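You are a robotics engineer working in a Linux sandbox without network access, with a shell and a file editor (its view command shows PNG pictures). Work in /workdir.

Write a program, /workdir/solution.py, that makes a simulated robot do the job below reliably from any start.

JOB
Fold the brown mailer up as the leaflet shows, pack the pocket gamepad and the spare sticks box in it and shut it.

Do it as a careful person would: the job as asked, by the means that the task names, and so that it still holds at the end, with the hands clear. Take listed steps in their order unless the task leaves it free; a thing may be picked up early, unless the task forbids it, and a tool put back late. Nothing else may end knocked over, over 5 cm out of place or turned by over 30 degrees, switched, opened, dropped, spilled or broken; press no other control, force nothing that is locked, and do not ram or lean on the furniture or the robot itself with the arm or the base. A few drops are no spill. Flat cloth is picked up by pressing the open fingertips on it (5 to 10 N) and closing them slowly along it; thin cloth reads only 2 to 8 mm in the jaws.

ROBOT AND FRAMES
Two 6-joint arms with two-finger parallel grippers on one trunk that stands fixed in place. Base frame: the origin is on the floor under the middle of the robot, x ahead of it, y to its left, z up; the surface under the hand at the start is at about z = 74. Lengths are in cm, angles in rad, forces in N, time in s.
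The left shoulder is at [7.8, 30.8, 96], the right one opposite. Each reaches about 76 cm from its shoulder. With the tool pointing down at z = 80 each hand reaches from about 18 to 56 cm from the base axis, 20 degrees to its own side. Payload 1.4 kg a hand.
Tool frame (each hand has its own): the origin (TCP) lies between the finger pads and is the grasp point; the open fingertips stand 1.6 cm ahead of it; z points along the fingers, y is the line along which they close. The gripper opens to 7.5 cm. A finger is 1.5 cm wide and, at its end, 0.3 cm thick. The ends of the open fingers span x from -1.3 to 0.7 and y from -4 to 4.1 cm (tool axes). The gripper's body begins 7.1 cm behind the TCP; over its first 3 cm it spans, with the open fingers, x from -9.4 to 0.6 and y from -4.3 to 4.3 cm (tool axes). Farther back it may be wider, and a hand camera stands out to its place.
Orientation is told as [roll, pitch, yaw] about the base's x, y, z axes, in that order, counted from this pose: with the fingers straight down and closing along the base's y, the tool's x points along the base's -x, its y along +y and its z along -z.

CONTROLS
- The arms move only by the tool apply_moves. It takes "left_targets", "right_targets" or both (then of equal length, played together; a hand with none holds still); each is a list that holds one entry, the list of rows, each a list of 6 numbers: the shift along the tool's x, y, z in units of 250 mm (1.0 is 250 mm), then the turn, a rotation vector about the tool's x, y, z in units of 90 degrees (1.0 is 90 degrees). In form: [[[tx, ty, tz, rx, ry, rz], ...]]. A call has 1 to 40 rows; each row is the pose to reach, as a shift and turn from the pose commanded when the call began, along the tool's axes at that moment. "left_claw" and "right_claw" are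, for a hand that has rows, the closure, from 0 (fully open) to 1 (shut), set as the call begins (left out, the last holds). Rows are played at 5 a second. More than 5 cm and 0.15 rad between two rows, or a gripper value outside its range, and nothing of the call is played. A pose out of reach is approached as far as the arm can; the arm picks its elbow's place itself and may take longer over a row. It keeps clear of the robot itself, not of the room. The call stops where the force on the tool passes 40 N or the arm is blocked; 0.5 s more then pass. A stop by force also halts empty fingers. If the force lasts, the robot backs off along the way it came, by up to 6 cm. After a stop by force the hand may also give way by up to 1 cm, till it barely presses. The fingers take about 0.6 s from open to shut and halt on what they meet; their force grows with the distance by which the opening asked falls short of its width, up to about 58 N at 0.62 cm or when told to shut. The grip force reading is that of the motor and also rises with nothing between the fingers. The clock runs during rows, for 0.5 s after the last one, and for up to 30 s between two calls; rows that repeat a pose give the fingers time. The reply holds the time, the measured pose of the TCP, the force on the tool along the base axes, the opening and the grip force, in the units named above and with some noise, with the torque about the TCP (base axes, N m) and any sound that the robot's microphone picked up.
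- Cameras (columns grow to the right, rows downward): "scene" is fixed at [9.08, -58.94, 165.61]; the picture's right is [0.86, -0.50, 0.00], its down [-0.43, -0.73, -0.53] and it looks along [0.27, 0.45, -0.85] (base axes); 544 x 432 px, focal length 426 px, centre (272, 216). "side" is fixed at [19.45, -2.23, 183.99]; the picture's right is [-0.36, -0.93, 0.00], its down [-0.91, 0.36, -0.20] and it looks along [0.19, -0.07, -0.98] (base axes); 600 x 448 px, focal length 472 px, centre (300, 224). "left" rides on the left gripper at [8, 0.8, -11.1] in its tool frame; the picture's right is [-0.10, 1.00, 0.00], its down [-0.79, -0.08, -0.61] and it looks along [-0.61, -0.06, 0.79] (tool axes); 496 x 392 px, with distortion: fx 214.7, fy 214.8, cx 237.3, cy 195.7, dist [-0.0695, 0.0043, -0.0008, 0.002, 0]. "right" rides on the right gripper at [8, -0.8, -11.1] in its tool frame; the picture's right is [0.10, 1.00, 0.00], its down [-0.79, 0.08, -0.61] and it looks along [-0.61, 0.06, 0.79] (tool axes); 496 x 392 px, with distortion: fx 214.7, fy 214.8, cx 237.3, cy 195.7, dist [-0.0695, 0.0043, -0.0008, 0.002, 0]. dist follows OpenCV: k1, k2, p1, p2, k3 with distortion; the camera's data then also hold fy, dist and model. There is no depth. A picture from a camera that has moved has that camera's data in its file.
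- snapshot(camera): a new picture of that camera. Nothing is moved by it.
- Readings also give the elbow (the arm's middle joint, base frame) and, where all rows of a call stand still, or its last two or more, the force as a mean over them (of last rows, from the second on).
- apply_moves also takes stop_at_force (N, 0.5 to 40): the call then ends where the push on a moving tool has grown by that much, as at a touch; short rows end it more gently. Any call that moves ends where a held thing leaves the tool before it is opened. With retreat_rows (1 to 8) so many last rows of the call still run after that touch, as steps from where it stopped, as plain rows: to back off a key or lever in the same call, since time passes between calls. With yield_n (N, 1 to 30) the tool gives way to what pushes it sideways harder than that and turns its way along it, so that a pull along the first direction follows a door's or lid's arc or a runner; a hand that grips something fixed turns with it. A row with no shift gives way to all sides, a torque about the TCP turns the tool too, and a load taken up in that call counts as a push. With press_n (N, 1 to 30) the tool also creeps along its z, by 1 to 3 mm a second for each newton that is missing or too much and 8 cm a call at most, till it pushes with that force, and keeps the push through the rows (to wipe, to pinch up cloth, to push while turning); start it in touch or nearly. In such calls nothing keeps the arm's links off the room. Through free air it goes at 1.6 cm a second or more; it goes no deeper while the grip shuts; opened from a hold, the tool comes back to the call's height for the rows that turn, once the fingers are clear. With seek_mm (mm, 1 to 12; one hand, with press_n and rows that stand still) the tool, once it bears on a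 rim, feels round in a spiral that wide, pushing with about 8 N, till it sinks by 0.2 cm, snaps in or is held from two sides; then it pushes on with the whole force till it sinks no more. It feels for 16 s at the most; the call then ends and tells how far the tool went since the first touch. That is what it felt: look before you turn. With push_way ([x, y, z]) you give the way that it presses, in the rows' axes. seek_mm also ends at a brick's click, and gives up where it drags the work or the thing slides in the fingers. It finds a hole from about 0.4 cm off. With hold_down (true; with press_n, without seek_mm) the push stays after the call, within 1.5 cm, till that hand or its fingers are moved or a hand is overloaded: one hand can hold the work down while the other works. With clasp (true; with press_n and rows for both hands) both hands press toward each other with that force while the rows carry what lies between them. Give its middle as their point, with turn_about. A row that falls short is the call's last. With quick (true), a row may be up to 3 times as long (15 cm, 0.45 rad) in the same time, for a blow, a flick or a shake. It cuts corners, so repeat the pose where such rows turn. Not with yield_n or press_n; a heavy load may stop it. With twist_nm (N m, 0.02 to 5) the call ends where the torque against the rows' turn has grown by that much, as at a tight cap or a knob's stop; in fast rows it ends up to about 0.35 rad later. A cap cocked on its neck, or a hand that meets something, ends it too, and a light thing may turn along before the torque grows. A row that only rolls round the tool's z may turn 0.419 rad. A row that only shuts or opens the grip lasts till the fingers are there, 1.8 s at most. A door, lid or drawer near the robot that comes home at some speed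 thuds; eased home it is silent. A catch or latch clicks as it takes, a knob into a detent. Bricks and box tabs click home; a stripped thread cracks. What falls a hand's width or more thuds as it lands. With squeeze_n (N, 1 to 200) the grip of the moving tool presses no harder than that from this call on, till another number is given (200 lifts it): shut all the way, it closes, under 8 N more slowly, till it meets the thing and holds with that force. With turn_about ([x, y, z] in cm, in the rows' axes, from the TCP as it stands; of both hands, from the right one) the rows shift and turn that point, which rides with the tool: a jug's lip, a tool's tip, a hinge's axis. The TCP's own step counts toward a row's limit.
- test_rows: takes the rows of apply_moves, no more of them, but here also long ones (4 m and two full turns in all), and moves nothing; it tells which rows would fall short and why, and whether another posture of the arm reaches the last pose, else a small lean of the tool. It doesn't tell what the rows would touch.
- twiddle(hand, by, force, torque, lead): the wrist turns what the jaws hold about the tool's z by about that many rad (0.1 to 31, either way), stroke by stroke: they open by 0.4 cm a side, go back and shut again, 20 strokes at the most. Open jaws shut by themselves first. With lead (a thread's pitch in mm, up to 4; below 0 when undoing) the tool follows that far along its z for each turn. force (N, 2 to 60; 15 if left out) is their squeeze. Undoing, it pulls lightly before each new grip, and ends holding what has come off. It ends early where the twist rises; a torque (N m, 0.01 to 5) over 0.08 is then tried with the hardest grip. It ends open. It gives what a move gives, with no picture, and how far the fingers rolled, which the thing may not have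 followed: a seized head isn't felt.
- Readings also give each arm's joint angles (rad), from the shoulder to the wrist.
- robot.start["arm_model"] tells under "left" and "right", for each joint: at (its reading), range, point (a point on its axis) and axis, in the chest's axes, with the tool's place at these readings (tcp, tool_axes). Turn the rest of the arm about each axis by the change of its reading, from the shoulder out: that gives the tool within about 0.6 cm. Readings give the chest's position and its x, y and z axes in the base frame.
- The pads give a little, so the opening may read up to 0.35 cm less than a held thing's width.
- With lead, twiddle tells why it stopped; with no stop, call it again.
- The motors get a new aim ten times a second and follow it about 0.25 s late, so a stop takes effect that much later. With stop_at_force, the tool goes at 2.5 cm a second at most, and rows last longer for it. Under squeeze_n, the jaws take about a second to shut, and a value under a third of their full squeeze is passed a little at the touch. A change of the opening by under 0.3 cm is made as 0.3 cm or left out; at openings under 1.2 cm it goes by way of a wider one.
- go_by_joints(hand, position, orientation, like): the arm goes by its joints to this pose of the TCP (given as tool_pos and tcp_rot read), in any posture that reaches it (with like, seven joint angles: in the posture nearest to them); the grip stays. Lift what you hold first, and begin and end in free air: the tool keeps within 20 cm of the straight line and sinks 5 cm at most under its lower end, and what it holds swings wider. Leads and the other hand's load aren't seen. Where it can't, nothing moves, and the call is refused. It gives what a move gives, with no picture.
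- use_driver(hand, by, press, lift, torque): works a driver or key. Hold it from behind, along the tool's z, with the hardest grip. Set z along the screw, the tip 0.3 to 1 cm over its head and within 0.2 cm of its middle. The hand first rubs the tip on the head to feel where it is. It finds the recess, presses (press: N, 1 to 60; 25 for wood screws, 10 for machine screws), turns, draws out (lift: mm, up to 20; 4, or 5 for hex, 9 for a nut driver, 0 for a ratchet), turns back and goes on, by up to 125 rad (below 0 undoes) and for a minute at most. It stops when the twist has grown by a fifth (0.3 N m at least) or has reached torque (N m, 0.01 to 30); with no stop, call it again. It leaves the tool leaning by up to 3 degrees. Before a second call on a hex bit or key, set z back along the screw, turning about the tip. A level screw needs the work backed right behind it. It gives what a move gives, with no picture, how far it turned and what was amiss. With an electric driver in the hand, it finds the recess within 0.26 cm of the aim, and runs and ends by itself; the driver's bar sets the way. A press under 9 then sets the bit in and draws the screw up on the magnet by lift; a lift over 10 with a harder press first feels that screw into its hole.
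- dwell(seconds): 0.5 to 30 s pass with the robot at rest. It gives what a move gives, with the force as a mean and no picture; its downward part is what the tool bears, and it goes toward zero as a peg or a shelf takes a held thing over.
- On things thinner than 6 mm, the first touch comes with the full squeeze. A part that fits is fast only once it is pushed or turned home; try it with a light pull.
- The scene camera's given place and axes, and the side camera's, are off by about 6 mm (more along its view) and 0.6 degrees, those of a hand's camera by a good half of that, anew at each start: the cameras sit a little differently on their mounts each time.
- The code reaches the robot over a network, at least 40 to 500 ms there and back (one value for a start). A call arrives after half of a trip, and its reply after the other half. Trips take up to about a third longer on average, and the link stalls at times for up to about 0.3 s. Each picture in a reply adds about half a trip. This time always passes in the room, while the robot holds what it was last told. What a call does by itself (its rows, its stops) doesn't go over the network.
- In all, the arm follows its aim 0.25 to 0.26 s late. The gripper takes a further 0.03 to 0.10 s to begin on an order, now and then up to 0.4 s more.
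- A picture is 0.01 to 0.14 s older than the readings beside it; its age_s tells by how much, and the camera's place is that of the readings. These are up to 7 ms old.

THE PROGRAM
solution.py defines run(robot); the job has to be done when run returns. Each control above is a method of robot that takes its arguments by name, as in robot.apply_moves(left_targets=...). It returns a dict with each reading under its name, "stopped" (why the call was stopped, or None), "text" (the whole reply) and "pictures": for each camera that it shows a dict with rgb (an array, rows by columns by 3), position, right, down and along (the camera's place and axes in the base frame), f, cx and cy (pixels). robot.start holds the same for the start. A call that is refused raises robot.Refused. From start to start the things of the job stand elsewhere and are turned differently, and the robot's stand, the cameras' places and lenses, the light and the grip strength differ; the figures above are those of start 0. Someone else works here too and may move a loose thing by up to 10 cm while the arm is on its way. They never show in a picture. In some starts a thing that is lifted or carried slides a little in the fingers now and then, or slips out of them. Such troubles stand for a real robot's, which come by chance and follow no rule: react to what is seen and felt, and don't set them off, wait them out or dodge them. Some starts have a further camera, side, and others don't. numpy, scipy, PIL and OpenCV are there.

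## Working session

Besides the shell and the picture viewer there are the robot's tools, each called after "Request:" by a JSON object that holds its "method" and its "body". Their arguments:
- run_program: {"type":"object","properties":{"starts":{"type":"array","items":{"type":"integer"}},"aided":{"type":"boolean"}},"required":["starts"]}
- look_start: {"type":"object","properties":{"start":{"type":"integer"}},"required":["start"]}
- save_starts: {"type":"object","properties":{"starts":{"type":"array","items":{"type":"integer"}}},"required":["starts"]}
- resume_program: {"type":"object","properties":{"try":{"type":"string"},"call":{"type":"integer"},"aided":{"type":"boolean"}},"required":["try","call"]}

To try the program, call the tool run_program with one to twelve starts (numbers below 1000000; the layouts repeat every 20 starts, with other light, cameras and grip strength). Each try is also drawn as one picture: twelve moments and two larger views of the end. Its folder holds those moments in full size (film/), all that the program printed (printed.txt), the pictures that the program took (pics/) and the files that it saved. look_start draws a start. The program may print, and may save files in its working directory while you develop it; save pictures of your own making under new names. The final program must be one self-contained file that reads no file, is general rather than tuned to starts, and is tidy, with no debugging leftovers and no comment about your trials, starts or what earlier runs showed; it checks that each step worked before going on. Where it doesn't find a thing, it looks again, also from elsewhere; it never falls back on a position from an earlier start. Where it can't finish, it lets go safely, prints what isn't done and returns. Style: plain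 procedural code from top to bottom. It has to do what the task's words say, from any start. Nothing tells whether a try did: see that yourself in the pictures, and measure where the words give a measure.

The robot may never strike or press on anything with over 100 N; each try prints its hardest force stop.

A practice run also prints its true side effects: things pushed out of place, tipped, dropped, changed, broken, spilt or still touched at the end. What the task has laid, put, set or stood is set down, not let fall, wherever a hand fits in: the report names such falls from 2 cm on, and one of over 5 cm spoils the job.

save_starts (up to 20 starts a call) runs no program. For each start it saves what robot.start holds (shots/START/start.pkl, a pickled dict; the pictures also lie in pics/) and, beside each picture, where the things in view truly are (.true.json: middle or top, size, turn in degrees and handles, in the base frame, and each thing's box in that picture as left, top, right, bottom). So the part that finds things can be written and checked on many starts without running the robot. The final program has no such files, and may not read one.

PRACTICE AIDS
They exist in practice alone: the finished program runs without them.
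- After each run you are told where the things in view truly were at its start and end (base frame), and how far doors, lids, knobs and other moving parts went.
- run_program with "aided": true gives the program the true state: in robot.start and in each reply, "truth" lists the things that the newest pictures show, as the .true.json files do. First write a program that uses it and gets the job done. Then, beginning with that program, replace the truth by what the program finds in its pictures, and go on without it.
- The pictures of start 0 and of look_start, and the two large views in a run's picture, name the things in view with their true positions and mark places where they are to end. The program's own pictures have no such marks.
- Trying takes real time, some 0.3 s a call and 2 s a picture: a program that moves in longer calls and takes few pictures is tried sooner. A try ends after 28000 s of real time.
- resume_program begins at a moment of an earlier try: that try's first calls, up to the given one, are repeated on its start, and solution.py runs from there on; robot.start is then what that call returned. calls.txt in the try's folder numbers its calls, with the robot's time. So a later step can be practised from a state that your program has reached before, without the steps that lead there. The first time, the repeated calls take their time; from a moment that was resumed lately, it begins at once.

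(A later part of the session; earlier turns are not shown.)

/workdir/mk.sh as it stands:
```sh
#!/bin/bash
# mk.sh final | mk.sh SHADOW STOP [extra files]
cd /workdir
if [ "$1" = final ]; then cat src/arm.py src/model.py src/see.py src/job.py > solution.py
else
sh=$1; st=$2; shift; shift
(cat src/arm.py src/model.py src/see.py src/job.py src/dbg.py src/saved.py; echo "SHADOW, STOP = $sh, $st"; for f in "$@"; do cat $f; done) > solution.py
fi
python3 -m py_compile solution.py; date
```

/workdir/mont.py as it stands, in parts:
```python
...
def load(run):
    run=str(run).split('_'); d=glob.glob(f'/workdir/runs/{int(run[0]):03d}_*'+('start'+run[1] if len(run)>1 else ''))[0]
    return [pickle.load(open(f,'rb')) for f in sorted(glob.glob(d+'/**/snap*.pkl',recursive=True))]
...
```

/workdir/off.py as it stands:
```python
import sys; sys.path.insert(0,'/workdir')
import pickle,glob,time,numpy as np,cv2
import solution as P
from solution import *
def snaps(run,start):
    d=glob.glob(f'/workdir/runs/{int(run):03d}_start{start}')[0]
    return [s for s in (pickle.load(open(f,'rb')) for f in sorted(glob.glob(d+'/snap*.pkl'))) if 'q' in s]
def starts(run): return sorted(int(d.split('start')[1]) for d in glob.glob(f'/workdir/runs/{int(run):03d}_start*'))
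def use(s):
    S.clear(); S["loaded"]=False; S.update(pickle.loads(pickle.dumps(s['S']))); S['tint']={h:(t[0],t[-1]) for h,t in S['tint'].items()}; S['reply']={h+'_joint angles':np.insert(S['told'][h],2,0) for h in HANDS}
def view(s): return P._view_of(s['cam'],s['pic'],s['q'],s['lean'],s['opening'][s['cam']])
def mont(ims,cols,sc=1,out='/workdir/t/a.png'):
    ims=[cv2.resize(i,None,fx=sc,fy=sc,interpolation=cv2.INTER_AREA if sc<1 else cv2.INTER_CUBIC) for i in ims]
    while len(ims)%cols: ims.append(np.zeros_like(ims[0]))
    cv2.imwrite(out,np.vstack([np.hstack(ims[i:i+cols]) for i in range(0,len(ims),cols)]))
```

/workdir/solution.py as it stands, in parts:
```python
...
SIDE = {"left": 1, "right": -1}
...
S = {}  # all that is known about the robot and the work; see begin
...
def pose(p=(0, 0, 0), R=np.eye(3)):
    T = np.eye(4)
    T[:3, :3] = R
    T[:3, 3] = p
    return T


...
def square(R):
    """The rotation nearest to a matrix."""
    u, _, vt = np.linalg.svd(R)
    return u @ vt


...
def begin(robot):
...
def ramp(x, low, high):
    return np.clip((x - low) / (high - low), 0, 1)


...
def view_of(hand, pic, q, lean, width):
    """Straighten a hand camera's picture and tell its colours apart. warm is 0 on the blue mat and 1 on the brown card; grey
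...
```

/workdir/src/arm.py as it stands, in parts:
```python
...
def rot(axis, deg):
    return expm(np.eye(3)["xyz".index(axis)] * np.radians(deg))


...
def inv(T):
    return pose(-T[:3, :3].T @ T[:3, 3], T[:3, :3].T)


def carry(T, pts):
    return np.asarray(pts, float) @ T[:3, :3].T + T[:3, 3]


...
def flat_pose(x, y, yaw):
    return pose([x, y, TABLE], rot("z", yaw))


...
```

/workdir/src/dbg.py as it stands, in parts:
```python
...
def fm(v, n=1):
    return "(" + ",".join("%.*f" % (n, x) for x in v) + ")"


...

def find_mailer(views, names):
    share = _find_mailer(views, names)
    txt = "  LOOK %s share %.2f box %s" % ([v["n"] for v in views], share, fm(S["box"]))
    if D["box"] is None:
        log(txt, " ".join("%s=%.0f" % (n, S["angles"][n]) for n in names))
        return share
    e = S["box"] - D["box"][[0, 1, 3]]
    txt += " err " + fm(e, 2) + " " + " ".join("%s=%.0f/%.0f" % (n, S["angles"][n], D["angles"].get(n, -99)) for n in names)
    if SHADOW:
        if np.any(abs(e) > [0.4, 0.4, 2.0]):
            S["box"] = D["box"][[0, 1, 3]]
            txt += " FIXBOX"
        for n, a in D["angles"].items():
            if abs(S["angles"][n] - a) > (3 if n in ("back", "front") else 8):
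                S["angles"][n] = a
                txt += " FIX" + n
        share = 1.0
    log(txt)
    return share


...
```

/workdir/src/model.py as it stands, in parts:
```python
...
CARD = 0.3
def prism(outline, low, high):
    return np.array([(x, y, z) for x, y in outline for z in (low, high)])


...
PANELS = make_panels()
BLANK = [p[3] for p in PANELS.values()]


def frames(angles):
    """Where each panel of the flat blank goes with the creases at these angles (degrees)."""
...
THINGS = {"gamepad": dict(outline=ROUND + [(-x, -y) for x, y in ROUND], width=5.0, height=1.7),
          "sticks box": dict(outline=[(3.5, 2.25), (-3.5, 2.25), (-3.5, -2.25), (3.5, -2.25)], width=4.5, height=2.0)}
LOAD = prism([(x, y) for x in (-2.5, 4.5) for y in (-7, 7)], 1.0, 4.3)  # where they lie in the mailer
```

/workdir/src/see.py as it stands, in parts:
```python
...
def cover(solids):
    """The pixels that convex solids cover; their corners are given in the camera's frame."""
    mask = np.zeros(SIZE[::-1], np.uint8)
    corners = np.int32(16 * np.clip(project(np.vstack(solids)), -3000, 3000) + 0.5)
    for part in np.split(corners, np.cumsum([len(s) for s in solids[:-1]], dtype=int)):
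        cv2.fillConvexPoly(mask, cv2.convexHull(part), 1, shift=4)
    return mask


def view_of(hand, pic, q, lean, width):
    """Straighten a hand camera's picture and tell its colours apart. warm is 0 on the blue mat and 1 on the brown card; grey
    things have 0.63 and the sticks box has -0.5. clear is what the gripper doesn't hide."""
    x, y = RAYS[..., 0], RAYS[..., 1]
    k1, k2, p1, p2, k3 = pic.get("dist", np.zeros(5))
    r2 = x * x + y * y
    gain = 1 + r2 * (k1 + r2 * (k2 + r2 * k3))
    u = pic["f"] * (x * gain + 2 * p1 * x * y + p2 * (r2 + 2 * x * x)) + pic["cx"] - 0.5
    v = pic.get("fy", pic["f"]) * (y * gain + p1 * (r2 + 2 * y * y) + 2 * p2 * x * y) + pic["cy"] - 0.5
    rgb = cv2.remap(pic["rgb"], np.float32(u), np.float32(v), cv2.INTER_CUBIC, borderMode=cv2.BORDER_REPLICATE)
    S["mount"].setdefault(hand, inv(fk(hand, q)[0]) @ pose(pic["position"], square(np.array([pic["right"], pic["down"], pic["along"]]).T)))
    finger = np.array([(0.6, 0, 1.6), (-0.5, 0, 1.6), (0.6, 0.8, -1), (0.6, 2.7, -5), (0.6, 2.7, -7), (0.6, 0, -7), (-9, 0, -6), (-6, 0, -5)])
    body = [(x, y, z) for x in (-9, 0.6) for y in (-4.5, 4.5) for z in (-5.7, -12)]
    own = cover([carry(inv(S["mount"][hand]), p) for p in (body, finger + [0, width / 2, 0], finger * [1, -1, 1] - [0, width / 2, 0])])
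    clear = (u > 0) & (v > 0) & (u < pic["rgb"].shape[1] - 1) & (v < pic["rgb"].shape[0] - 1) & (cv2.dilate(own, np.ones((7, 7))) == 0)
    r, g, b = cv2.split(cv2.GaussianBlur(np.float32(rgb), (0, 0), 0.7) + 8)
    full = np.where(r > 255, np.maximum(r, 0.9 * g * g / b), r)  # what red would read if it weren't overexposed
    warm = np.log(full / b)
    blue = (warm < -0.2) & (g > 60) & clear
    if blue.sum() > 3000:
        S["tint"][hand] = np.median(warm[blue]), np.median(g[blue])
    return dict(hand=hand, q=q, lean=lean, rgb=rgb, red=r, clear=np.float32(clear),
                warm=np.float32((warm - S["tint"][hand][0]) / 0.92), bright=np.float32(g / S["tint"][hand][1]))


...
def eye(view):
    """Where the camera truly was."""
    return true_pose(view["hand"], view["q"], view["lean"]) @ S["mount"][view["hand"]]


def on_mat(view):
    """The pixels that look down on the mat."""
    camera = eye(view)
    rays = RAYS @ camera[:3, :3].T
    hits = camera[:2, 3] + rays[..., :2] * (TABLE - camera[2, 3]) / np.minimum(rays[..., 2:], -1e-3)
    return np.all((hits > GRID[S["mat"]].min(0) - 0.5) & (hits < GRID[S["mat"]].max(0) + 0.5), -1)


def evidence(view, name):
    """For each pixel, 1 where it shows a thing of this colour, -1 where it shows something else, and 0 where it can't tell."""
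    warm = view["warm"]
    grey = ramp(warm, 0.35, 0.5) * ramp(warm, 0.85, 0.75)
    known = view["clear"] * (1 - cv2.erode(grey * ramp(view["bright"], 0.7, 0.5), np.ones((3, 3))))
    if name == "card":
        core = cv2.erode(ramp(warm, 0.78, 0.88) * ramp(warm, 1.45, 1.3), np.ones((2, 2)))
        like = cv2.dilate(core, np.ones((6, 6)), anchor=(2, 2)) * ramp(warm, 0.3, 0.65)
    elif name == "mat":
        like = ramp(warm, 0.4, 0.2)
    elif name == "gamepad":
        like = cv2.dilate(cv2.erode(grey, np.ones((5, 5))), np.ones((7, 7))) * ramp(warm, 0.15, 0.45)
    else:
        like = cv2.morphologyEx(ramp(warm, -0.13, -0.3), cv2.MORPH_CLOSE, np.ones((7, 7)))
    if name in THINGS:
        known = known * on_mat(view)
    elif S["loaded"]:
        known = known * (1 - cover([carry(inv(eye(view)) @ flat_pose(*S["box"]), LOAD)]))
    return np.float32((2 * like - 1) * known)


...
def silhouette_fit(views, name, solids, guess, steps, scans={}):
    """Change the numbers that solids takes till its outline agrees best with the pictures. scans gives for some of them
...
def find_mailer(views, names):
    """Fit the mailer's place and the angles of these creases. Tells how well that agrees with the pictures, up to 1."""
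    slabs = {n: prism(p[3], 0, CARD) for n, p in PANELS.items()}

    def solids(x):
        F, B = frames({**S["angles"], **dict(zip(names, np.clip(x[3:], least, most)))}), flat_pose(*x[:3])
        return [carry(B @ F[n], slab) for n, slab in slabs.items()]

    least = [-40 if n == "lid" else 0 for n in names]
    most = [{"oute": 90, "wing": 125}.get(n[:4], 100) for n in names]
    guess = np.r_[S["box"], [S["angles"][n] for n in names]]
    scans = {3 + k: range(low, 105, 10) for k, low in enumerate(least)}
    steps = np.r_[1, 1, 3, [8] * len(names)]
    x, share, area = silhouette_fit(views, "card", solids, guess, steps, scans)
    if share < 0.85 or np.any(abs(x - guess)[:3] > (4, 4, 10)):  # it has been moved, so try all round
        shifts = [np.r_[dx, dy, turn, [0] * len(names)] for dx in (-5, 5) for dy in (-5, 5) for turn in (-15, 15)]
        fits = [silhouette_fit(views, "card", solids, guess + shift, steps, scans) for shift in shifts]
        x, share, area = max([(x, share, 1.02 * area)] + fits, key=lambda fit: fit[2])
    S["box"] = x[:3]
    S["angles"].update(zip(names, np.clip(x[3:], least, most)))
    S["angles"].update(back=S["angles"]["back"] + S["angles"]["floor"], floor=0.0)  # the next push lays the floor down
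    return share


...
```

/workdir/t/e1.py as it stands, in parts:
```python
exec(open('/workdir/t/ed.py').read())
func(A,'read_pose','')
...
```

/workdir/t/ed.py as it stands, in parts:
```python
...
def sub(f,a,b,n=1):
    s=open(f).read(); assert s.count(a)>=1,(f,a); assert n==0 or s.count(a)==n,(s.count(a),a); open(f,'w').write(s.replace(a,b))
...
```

View /workdir/t/a.png

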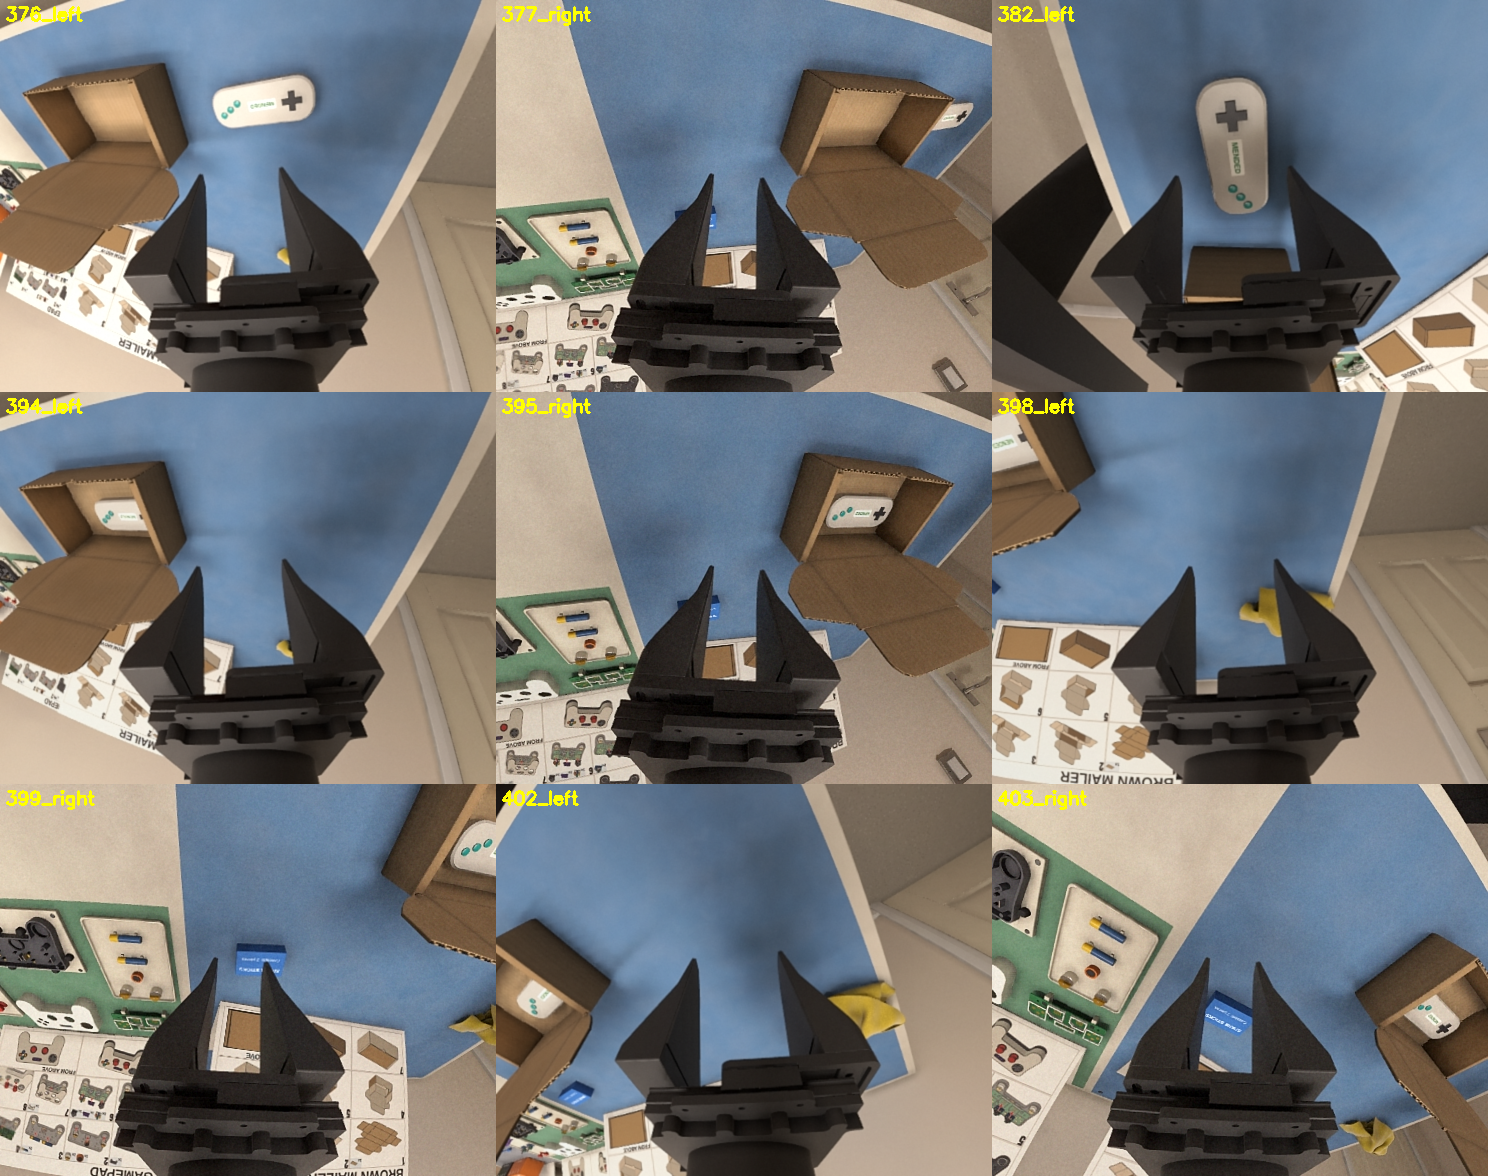

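```bash
cd /workdir && cat > t/g116.py <<'E'
import sys; sys.path.insert(0,'/workdir')
import json,numpy as np,cv2,pickle
import solution as P
from solution import *
d='/workdir/runs/078_start116/pics/'
r=pickle.load(open('/workdir/shots/16/start.pkl','rb'))
class R: start=r
begin(R)
out=[]
for n in ['376_left','382_left','394_left','395_right','402_left','403_right']:
    j=json.load(open(d+n+'.json')); j['rgb']=cv2.imread(d+n+'.png')[...,::-1].copy()
    h=n.split('_')[1]
    S['mount']={h:pose([8,0.8*SIDE[h],-11.1],square(np.array([[-0.1*SIDE[h],1,0],[-0.79,-0.08*SIDE[h],-0.61],[-0.61,-0.06*SIDE[h],0.79]]).T))}
    v=view_of(h,j,np.zeros(6),0,7.5)
    print(n,S['tint'][h])
    w=np.uint8(np.clip(v['warm']/1.3,0,1)*255)
    warm=v['warm']
    grey = ramp(warm, 0.35, 0.5) * ramp(warm, 0.85, 0.75)
    like = cv2.dilate(cv2.erode(grey, np.ones((5, 5))), np.ones((7, 7))) * ramp(warm, 0.15, 0.45)
    out.append(np.hstack([v['rgb'][...,::-1],cv2.applyColorMap(w,cv2.COLORMAP_JET),cv2.cvtColor(np.uint8(255*like),cv2.COLOR_GRAY2BGR)])[:260])
    if n[:2]=='39':
        x0,x1=(110,190) if h=='left' else (365,450)
        np.set_printoptions(precision=2,linewidth=250,suppress=True)
        print(warm[105:160:5,x0:x1:4])
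cv2.imwrite('/workdir/t/a.png',np.vstack(out))
E
ls shots | head -30; python3 t/g116.py
```

```text
0
1
10
11
12
13
14
15
16
17
18
19
2
3
4
5
6
7
8
9
376_left (np.float32(-0.3924047), np.float32(142.87964))
382_left (np.float32(-0.40381557), np.float32(124.685425))
394_left (np.float32(-0.39620006), np.float32(132.8331))
[[0.96 0.97 0.98 0.98 0.97 0.97 0.96 0.95 0.95 0.95 0.95 0.96 0.95 0.95 0.97 1.11 0.99 0.92 0.9  0.89]
 [0.97 0.98 0.99 1.   0.99 0.98 0.97 0.97 0.97 0.97 0.99 0.99 0.99 0.98 0.99 1.04 1.01 1.06 0.91 0.91]
 [0.98 0.99 0.98 0.98 0.98 0.98 0.97 0.98 0.97 0.96 0.98 0.98 0.97 0.97 0.98 1.03 1.05 1.01 0.93 0.91]
 [0.99 0.98 0.98 0.99 0.99 0.99 0.99 0.96 0.94 0.93 0.94 0.93 0.93 0.94 0.93 0.96 1.02 1.02 1.04 0.9 ]
 [0.98 0.99 0.97 0.96 0.97 0.92 0.73 0.65 0.64 0.64 0.63 0.63 0.63 0.63 0.63 0.63 0.75 1.04 1.   0.9 ]
 [1.26 0.97 0.97 0.97 0.97 0.76 0.57 0.57 0.57 0.56 0.57 0.57 0.57 0.57 0.57 0.56 0.58 0.89 1.03 1.08]
 [1.26 1.16 0.98 0.98 0.98 0.85 0.58 0.57 0.57 0.48 0.53 0.57 0.56 0.57 0.57 0.57 0.57 0.63 1.04 1.02]
 [1.26 1.26 1.07 0.98 0.99 0.99 0.69 0.57 0.44 0.24 0.28 0.57 0.49 0.49 0.49 0.48 0.48 0.57 0.91 1.02]
 [1.29 1.26 1.24 1.05 0.99 0.99 0.97 0.57 0.1  0.41 0.58 0.58 0.56 0.5  0.5  0.5  0.49 0.53 0.67 1.03]
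 [1.31 1.29 1.27 1.23 1.02 1.01 1.01 0.98 0.64 0.59 0.6  0.59 0.6  0.6  0.6  0.59 0.59 0.59 0.59 0.8 ]
 [1.27 1.28 1.25 1.23 1.27 0.97 1.01 1.03 1.03 0.95 0.71 0.66 0.64 0.63 0.63 0.62 0.62 0.61 0.61 0.63]]
395_right (np.float32(-0.39296567), np.float32(126.31268))
[[ 0.95  1.01  0.99  0.93  1.13  1.07  1.06  1.    0.99  0.98  0.97  0.99  1.03  1.02  1.    1.    1.    1.02  1.04  1.03  1.02  1.  ]
 [ 0.95  0.98  0.97  1.01  1.03  1.07  1.02  0.99  0.99  1.    0.97  1.01  1.02  0.99  1.    1.01  1.02  1.01  1.03  1.01  0.99  1.  ]
 [ 0.96  0.95  0.98  1.09  1.05  1.01  1.01  0.96  0.98  0.97  0.99  0.98  0.98  0.99  0.98  0.98  0.97  0.99  1.    1.02  1.01  0.99]
 [ 0.98  0.96  0.98  1.    1.07  1.03  0.89  0.82  0.73  0.73  0.72  0.7   0.73  0.69  0.73  0.71  0.73  0.73  0.74  0.8   0.9   0.93]
 [ 0.96  0.99  1.09  1.05  1.    0.85  0.62  0.61  0.6   0.59  0.6   0.6   0.59  0.6   0.59  0.59  0.59  0.61  0.6   0.61  0.6   1.09]
 [ 0.96  1.06  1.02  1.03  0.85  0.6   0.6   0.6   0.6   0.58  0.6   0.6   0.61  0.61  0.6   0.61  0.59  0.59  0.6   0.61  0.6   1.26]
 [ 1.    1.08  1.05  1.03  0.61  0.6   0.6   0.55  0.43 -0.15  0.57  0.53  0.53  0.53  0.52  0.59  0.58  0.62  0.57  0.61  0.85  1.15]
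 [ 1.02  1.    1.    0.71  0.6   0.51  0.41 -0.07  0.57  0.59  0.52  0.5   0.48  0.51  0.54  0.62  0.59  0.63  0.6   0.7   1.1   1.18]
 [ 1.09  1.05  1.03  0.61  0.46  0.15  0.6   0.61  0.62  0.61  0.61  0.63  0.61  0.62  0.6   0.6   0.61  0.61  0.69  1.1   1.13  1.14]
 [ 1.02  1.02  0.97  0.61  0.61  0.62  0.61  0.62  0.61  0.62  0.61  0.62  0.6   0.62  0.61  0.61  0.63  1.25  1.29  1.25  1.19  1.16]
 [ 1.06  1.08  1.02  0.95  0.88  0.91  0.94  0.95  0.94  0.96  1.01  1.    0.98  1.    1.01  0.95  1.48  1.4   1.35  1.28  1.16  1.17]]
402_left (np.float32(-0.39706385), np.float32(129.46765))
403_right (np.float32(-0.39367694), np.float32(137.55006))
```

View /workdir/t/a.png

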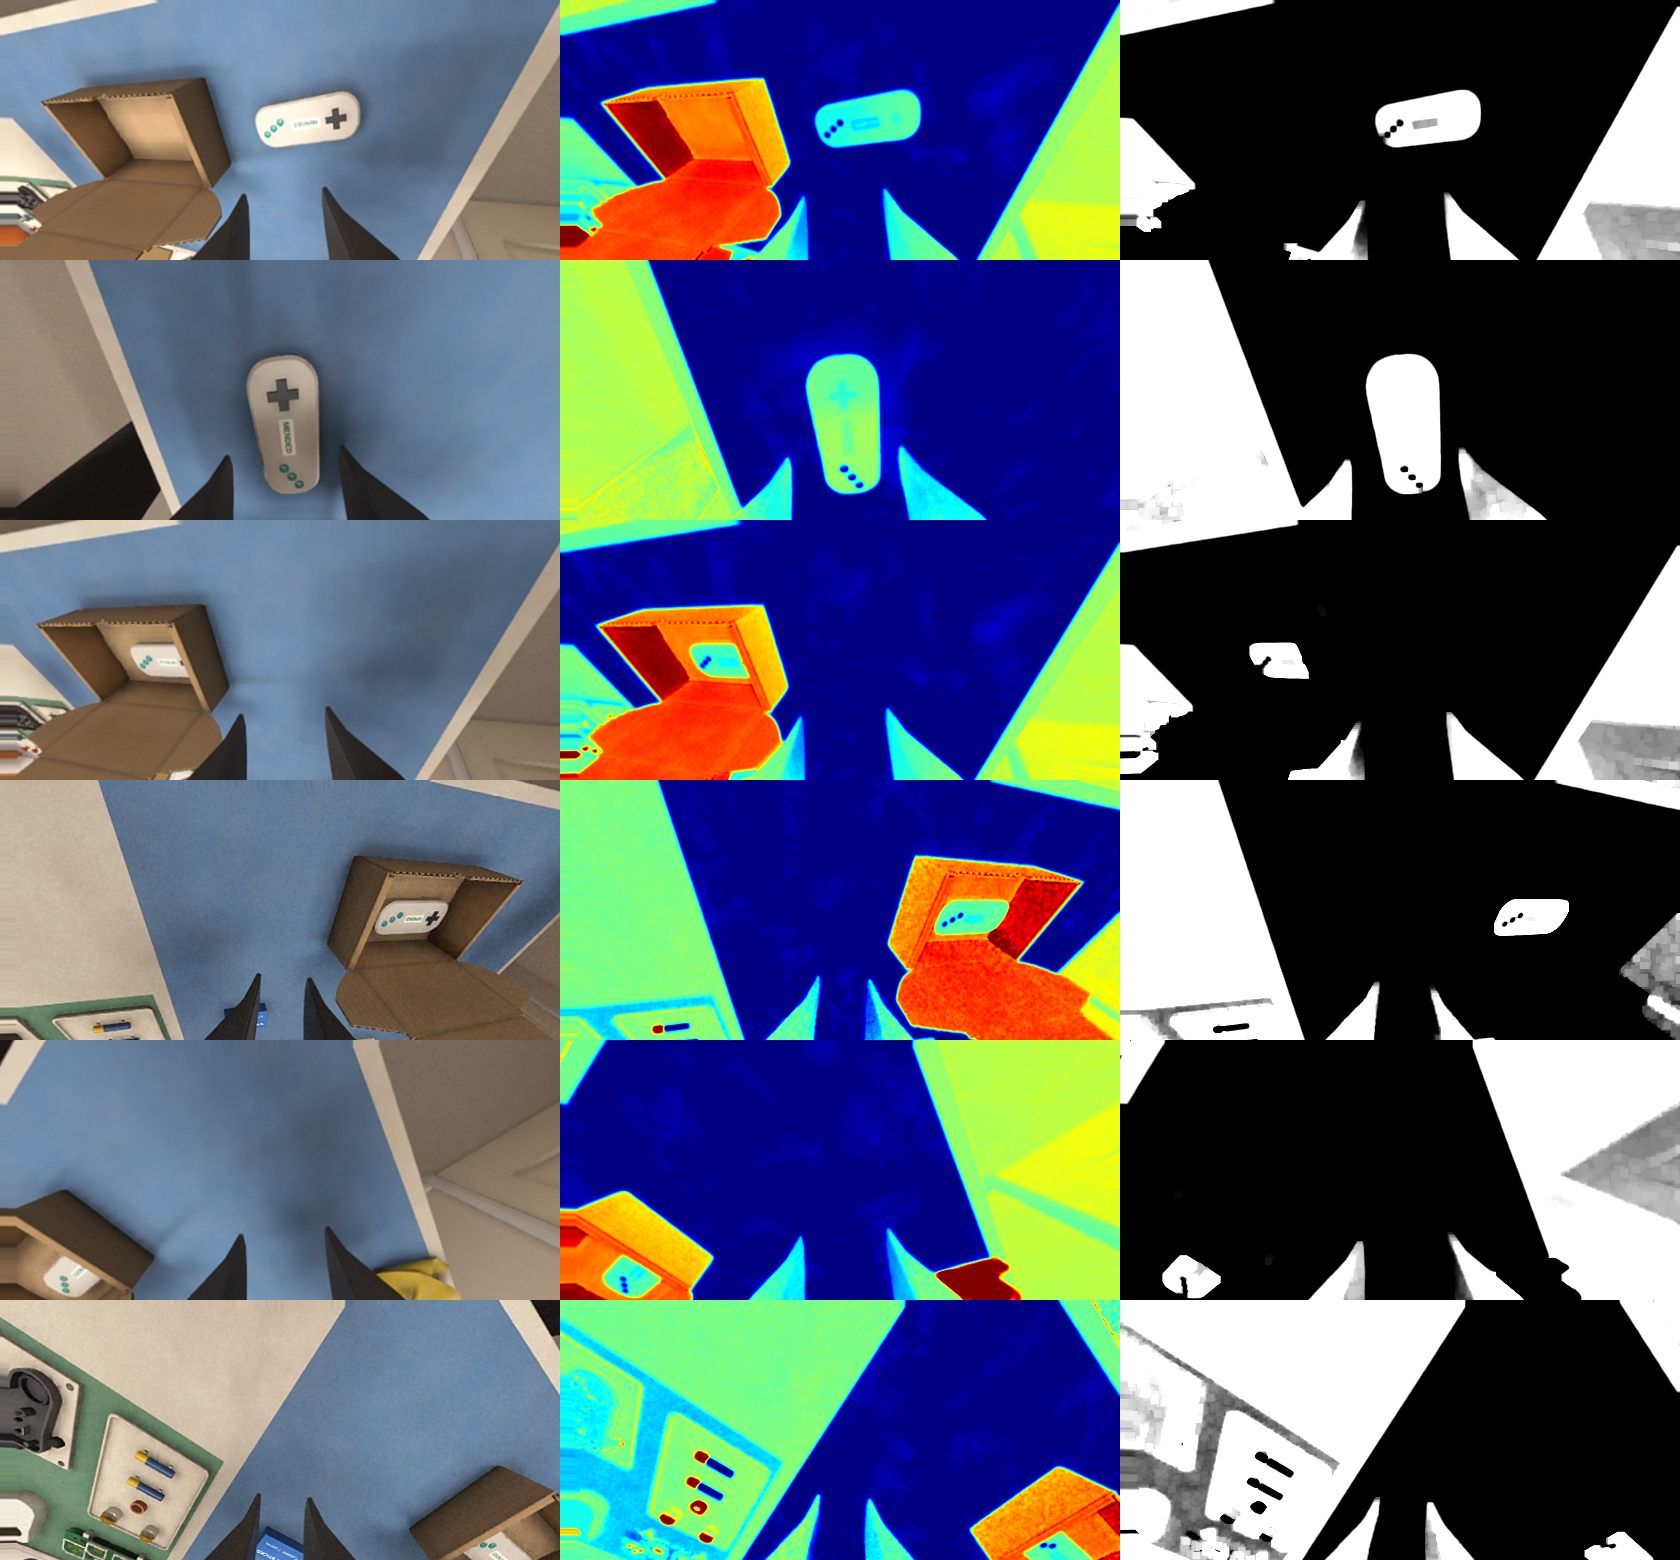

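```bash
cd /workdir && grep -H "left the tool" runs/0[5-7]*/printed.txt | cut -c1-150; echo; grep -H "left the tool" runs/07[0-7]*/log.txt | grep -E "put_in|take|park|set_down" | cut -c1-260; cat runs/078_start330/printed.txt; cat t/lg.sh; cat t/ed.py
```

```text
runs/050_start12/printed.txt:move cut short: stopped in row 2 (left hand): the held thing left the tool; the commanded pose is now the measured one
runs/050_start12/printed.txt:move cut short: stopped in row 2 (right hand): the held thing left the tool; the commanded pose is now the measured one
runs/053_start12/printed.txt:move cut short: stopped in row 2 (right hand): the held thing left the tool; the commanded pose is now the measured one
runs/068_start17/printed.txt:move the gamepad out of the way: stopped in row 1 (left hand): the held thing left the tool; the commanded pose is now th
runs/078_start116/printed.txt:pack the gamepad: stopped in row 22 (left hand): the held thing left the tool; the commanded pose is now the measured on
runs/078_start162/printed.txt:move the gamepad out of the way: stopped in row 4 (left hand): the held thing left the tool; the commanded pose is now t
runs/078_start246/printed.txt:pack the gamepad: stopped in row 2 (left hand): the held thing left the tool; the commanded pose is now the measured one

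latch the left side wall: stopped in row 2 (left hand): the force on the tool passed its limit at 40 N (the readings are from after the stop); the commanded pose is now the measured one; trying again
latch the right side wall: stopped in row 6 (right hand): the force on the tool passed its limit at 40 N (the readings are from after the stop); the commanded pose is now the measured one; trying again
latch the right side wall: stopped in row 6 (right hand): the force on the tool passed its limit at 43 N (the readings are from after the stop); the commanded pose is now the measured one; trying again
The mailer is folded, packed and shut.
#!/bin/bash
# lg.sh RUN START STAGE [grep pattern] 
awk -v s=$3 '/^STAGE/{p=($2==s)} p' /workdir/runs/$(printf %03d $1)_start$2/log.txt | grep -E "${4:-.}" | sed -E 's/ w0.00//g; s/<(do_job|fold_up|pack|shut):[0-9]+//; s/; the comm.*//; s/\(the readings[^)]*\)//; s/^([0-9]+) [0-9]+ /\1 /; s/([(,])-0(\.0)?([,)])/\10\3/g; s/([(,-])0\./\1./g; s/ +/ /g' | cut -c1-${W:-200}
A,J,E,M,G='/workdir/src/arm.py','/workdir/src/job.py','/workdir/src/see.py','/workdir/src/model.py','/workdir/src/dbg.py'
def sub(f,a,b,n=1):
    s=open(f).read(); assert s.count(a)>=1,(f,a); assert n==0 or s.count(a)==n,(s.count(a),a); open(f,'w').write(s.replace(a,b))
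def func(f,name,text):
    """replace a whole top-level function"""
    s=open(f).read(); i=s.index('\ndef %s('%name)+1; j=s.find('\n\n\n',i); j=len(s) if j<0 else j
    open(f,'w').write(s[:i]+text.strip('\n')+(s[j:] if j<len(s) else '\n')) if text else open(f,'w').write(s[:i]+s[j+3:])
```

```bash
cd /workdir && python3 - <<'E'
exec(open('/workdir/t/ed.py').read())
sub(M,'''BLANK = [p[3] for p in PANELS.values()]
''','''BLANK = [p[3] for p in PANELS.values()]
SLABS = {n: prism(p[3], 0, CARD) for n, p in PANELS.items()}
''')
sub(M,'''LOAD = prism(''','''LOAD = prism(''')
s=open(M).read()
s+='''

def corners(name, lie):
    """The corners of a thing; lie is its middle (x, y, z), and its yaw and the slope of its length."""
    half = THINGS[name]["height"] / 2
    return carry(pose(lie[:3], rot("z", lie[3]) @ rot("y", -lie[4])), prism(THINGS[name]["outline"], -half, half))
'''
open(M,'w').write(s)
sub(E,'''    slabs = {n: prism(p[3], 0, CARD) for n, p in PANELS.items()}

''','')
sub(E,'slabs.items()','SLABS.items()')
sub(E,'clear=np.float32(clear),\n','clear=np.float32(clear), hidden=0,\n')
sub(E,'known = known * on_mat(view)','known = known * on_mat(view) * np.maximum(like, 1 - view["hidden"])')
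sub(E,'''    corners = np.int32(16''','''    points = np.int32(16''')
sub(E,'np.split(corners,','np.split(points,')
sub(E,'''def find_mailer(''','''def hidden(view, point):
    """The pixels in which the folded mailer stands between the camera and this point of its frame."""
    F, camera = frames(S["angles"]), inv(flat_pose(*S["box"])) @ eye(view)
    between = [n for n in PANELS if carry(inv(F[n]), [camera[:3, 3], point])[:, 2].prod() < 0]
    return cv2.dilate(cover([carry(inv(camera) @ F[n], SLABS[n]) for n in between]), np.ones((3, 3)))


def find_at_mailer(name, views):
    """How a thing lies in the folded mailer or against a side wall, in the mailer's frame (see corners), or None."""
    def solids(lie):
        return [carry(flat_pose(*S["box"]), corners(name, lie))]

    fits = []
    for y, z, slope in ((0, 2, 0), (6, 4, 30), (-6, 4, -30), (14, 3, -30), (-14, 3, 30)):
        seen = [dict(v, hidden=hidden(v, (1, y, z))) for v in views]
        lie, share, area = silhouette_fit(seen, name, solids, np.array([1.0, y, z, 90, slope]), np.array([1, 1.5, 1, 10, 12]))
        if share > 0.6 and area > 150 and np.all(abs(lie[:3] - (0, 0, 4)) < (5, 17, 4)):
            fits.append((area, *lie))
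    return np.array(max(fits)[1:]) if fits else None


def find_mailer(''')
E
./mk.sh 0 99
cat > t/fm1.py <<'E'
import sys; sys.path.insert(0,'/workdir')
from off import *
from multiprocessing import Pool
def one(a):
    run,st=a; out=[]
    sn=snaps(run,st)
    for i,s in enumerate(sn[:-1]):
        if s['who'].startswith('look') and s['cam']=='left' and sn[i+1]['cam']=='right' and sn[i+1]['t']==s['t'] and (s['what'].startswith('pack') or s['what'].startswith('let go')):
            use(sn[i+2] if i+2<len(sn) else s); S['loaded']=True
            vs=[view(s),view(sn[i+1])]
            b=sn[i+1]['box']; S['box']=b[[0,1,3]]
            for name in THINGS:
                if name=='gamepad' and s['what']=='pack the sticks box': continue
                t0=time.time(); lie=find_at_mailer(name,vs); dt=time.time()-t0
                t=sn[i+1]['things'][name]
                tr=np.r_[carry(inv(flat_pose(*S['box'])),t[:3]),(t[3]-b[3])%180,t[4]]
                out.append('%d %s %s %s true %s %.1fs'%(st,s['what'][:12],name[:4],None if lie is None else P.fm(lie),P.fm(tr),dt))
    return out
if __name__=='__main__':
    run=int(sys.argv[1])
    with Pool(6) as p:
        for o in p.map(one,[(run,st) for st in starts(run)]): print('\n'.join(o))
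E
nproc; OMP_NUM_THREADS=1 python3 t/fm1.py 77
```

```text
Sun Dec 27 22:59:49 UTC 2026
2
21 let go of th game None true (13.5,29.9,0.8,108.0,0.0) 2.2s
21 let go of th stic None true (16.0,-28.0,1.0,59.0,0.0) 1.1s
21 pack the gam game (1.4,0.2,1.1,91.9,4.6) true (1.3,0.7,1.1,91.0,0.0) 0.9s
21 pack the gam stic None true (16.0,-28.0,1.0,59.0,0.0) 1.1s
21 pack the sti stic (1.8,-1.6,2.8,91.9,6.0) true (1.4,-0.9,3.0,88.0,3.0) 1.0s
23 let go of th game None true (14.0,30.2,0.8,179.0,0.0) 2.2s
23 let go of th stic None true (13.6,-28.9,1.0,106.0,0.0) 1.3s
23 pack the gam game (1.6,0.3,1.0,90.0,1.4) true (1.4,0.4,1.1,91.0,0.0) 1.7s
23 pack the gam stic None true (13.7,-28.9,1.0,106.0,0.0) 1.2s
23 pack the sti stic (1.5,-1.4,2.6,90.1,4.4) true (1.2,-0.8,3.0,90.0,2.0) 1.1s
24 let go of th game None true (16.0,34.8,0.8,121.0,0.0) 2.2s
24 let go of th stic None true (11.8,-25.0,1.0,102.0,0.0) 1.0s
24 pack the gam game (1.5,0.1,1.0,87.5,0.0) true (1.2,0.3,1.1,89.0,0.0) 1.6s
24 pack the gam stic None true (10.6,-25.4,1.0,100.0,0.0) 1.3s
24 pack the sti stic (1.9,-1.4,2.8,92.5,3.0) true (1.5,-0.9,2.9,90.0,2.0) 0.9s
26 let go of th game None true (11.2,27.5,0.8,94.0,0.0) 0.4s
26 let go of th stic None true (17.5,-30.5,1.0,77.0,0.0) 0.4s
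26 pack the gam game (1.1,0.6,1.2,92.5,3.0) true (1.2,0.8,1.1,91.0,0.0) 0.7s
26 pack the gam stic None true (17.5,-30.5,1.0,77.0,0.0) 1.0s
26 pack the sti stic (1.6,-1.7,2.8,91.3,4.4) true (1.3,-1.1,3.0,89.0,3.0) 1.4s
28 let go of th game None true (7.8,28.6,0.8,141.0,0.0) 2.3s
28 let go of th stic None true (6.5,-31.2,1.0,111.0,0.0) 1.3s
28 pack the gam game (1.6,-0.1,1.1,91.3,6.0) true (1.4,0.6,1.1,90.0,0.0) 0.9s
28 pack the gam stic None true (6.5,-31.2,1.0,111.0,0.0) 0.7s
28 pack the sti stic (1.2,-1.6,2.8,89.4,3.0) true (1.0,-1.1,3.0,90.0,3.0) 1.1s
30 let go of th game None true (6.0,34.5,0.8,126.0,0.0) 1.7s
30 let go of th stic None true (9.8,-24.6,1.0,82.0,0.0) 1.3s
30 pack the gam game (1.4,0.0,1.0,91.2,6.0) true (1.1,0.5,1.1,87.0,0.0) 1.6s
30 pack the gam stic None true (8.1,-24.9,1.0,79.0,0.0) 1.3s
30 pack the sti stic None true (10.6,-24.4,1.0,82.0,0.0) 1.1s
30 pack the sti stic (1.8,-1.6,2.5,91.9,5.3) true (1.4,-1.0,3.0,90.0,3.0) 0.7s
31 let go of th game None true (8.8,28.3,0.8,0.0,0.0) 2.0s
31 let go of th stic None true (6.4,-34.3,1.0,93.0,0.0) 1.4s
31 pack the gam game (1.5,-0.1,1.1,90.0,0.0) true (1.4,0.1,1.1,90.0,0.0) 1.5s
31 pack the gam stic None true (6.5,-34.4,1.0,93.0,0.0) 1.1s
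31 pack the sti stic (1.6,-2.2,2.5,95.0,6.0) true (1.2,-1.3,3.0,91.0,3.0) 1.2s
32 let go of th game None true (8.8,30.6,0.8,19.0,0.0) 1.1s
32 let go of th stic None true (6.8,-28.1,1.0,60.0,0.0) 0.8s
32 pack the gam game (1.6,0.5,1.1,90.0,0.0) true (1.4,0.6,1.1,90.0,0.0) 1.0s
32 pack the gam stic None true (6.9,-28.1,1.0,60.0,0.0) 1.3s
32 pack the sti stic (1.4,-1.0,3.6,88.7,-9.0) true (1.3,-0.4,3.0,91.0,0.0) 1.0s
33 let go of th game None true (15.6,26.9,0.8,118.0,0.0) 1.9s
33 let go of th stic None true (16.4,-20.6,1.0,98.0,0.0) 1.1s
33 pack the gam game (1.2,0.1,1.0,90.6,0.0) true (1.0,0.4,1.1,90.0,0.0) 1.2s
33 pack the gam stic None true (16.4,-20.6,1.0,98.0,0.0) 0.6s
33 pack the sti stic (1.2,-1.7,3.1,43.7,-58.6) true (1.1,-1.2,3.0,89.0,3.0) 0.8s
34 let go of th game None true (8.5,27.5,0.8,110.0,0.0) 1.8s
34 let go of th stic None true (12.8,-23.0,1.0,105.0,0.0) 1.1s
34 pack the gam game (1.5,0.2,1.0,93.1,6.0) true (1.4,0.5,1.1,90.0,0.0) 1.3s
34 pack the gam stic None true (12.3,-23.3,1.0,104.0,0.0) 0.6s
34 pack the sti stic (1.6,-1.2,2.7,46.1,-58.4) true (1.2,-0.9,3.0,89.0,3.0) 0.4s
38 let go of th game None true (7.0,32.9,0.8,16.0,0.0) 1.2s
38 let go of th stic None true (7.9,-26.9,1.0,83.0,0.0) 1.1s
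38 pack the gam game (1.5,0.7,1.0,90.6,0.0) true (1.3,0.7,1.1,90.0,0.0) 1.3s
38 pack the gam stic None true (7.9,-26.9,1.0,83.0,0.0) 1.0s
38 pack the sti stic (1.6,-1.8,2.6,92.6,6.0) true (1.2,-1.2,3.0,90.0,3.0) 0.4s
39 let go of th game None true (12.1,30.2,0.8,170.0,0.0) 1.8s
39 let go of th stic None true (13.5,-22.9,1.0,94.0,0.0) 1.3s
39 pack the gam game (1.2,-0.2,1.1,90.0,6.0) true (1.2,0.6,1.1,88.0,0.0) 1.1s
39 pack the gam stic None true (12.3,-23.2,1.0,92.0,0.0) 0.3s
39 pack the sti stic (1.5,-1.7,2.6,90.0,6.0) true (1.2,-0.9,3.0,88.0,3.0) 0.4s
```

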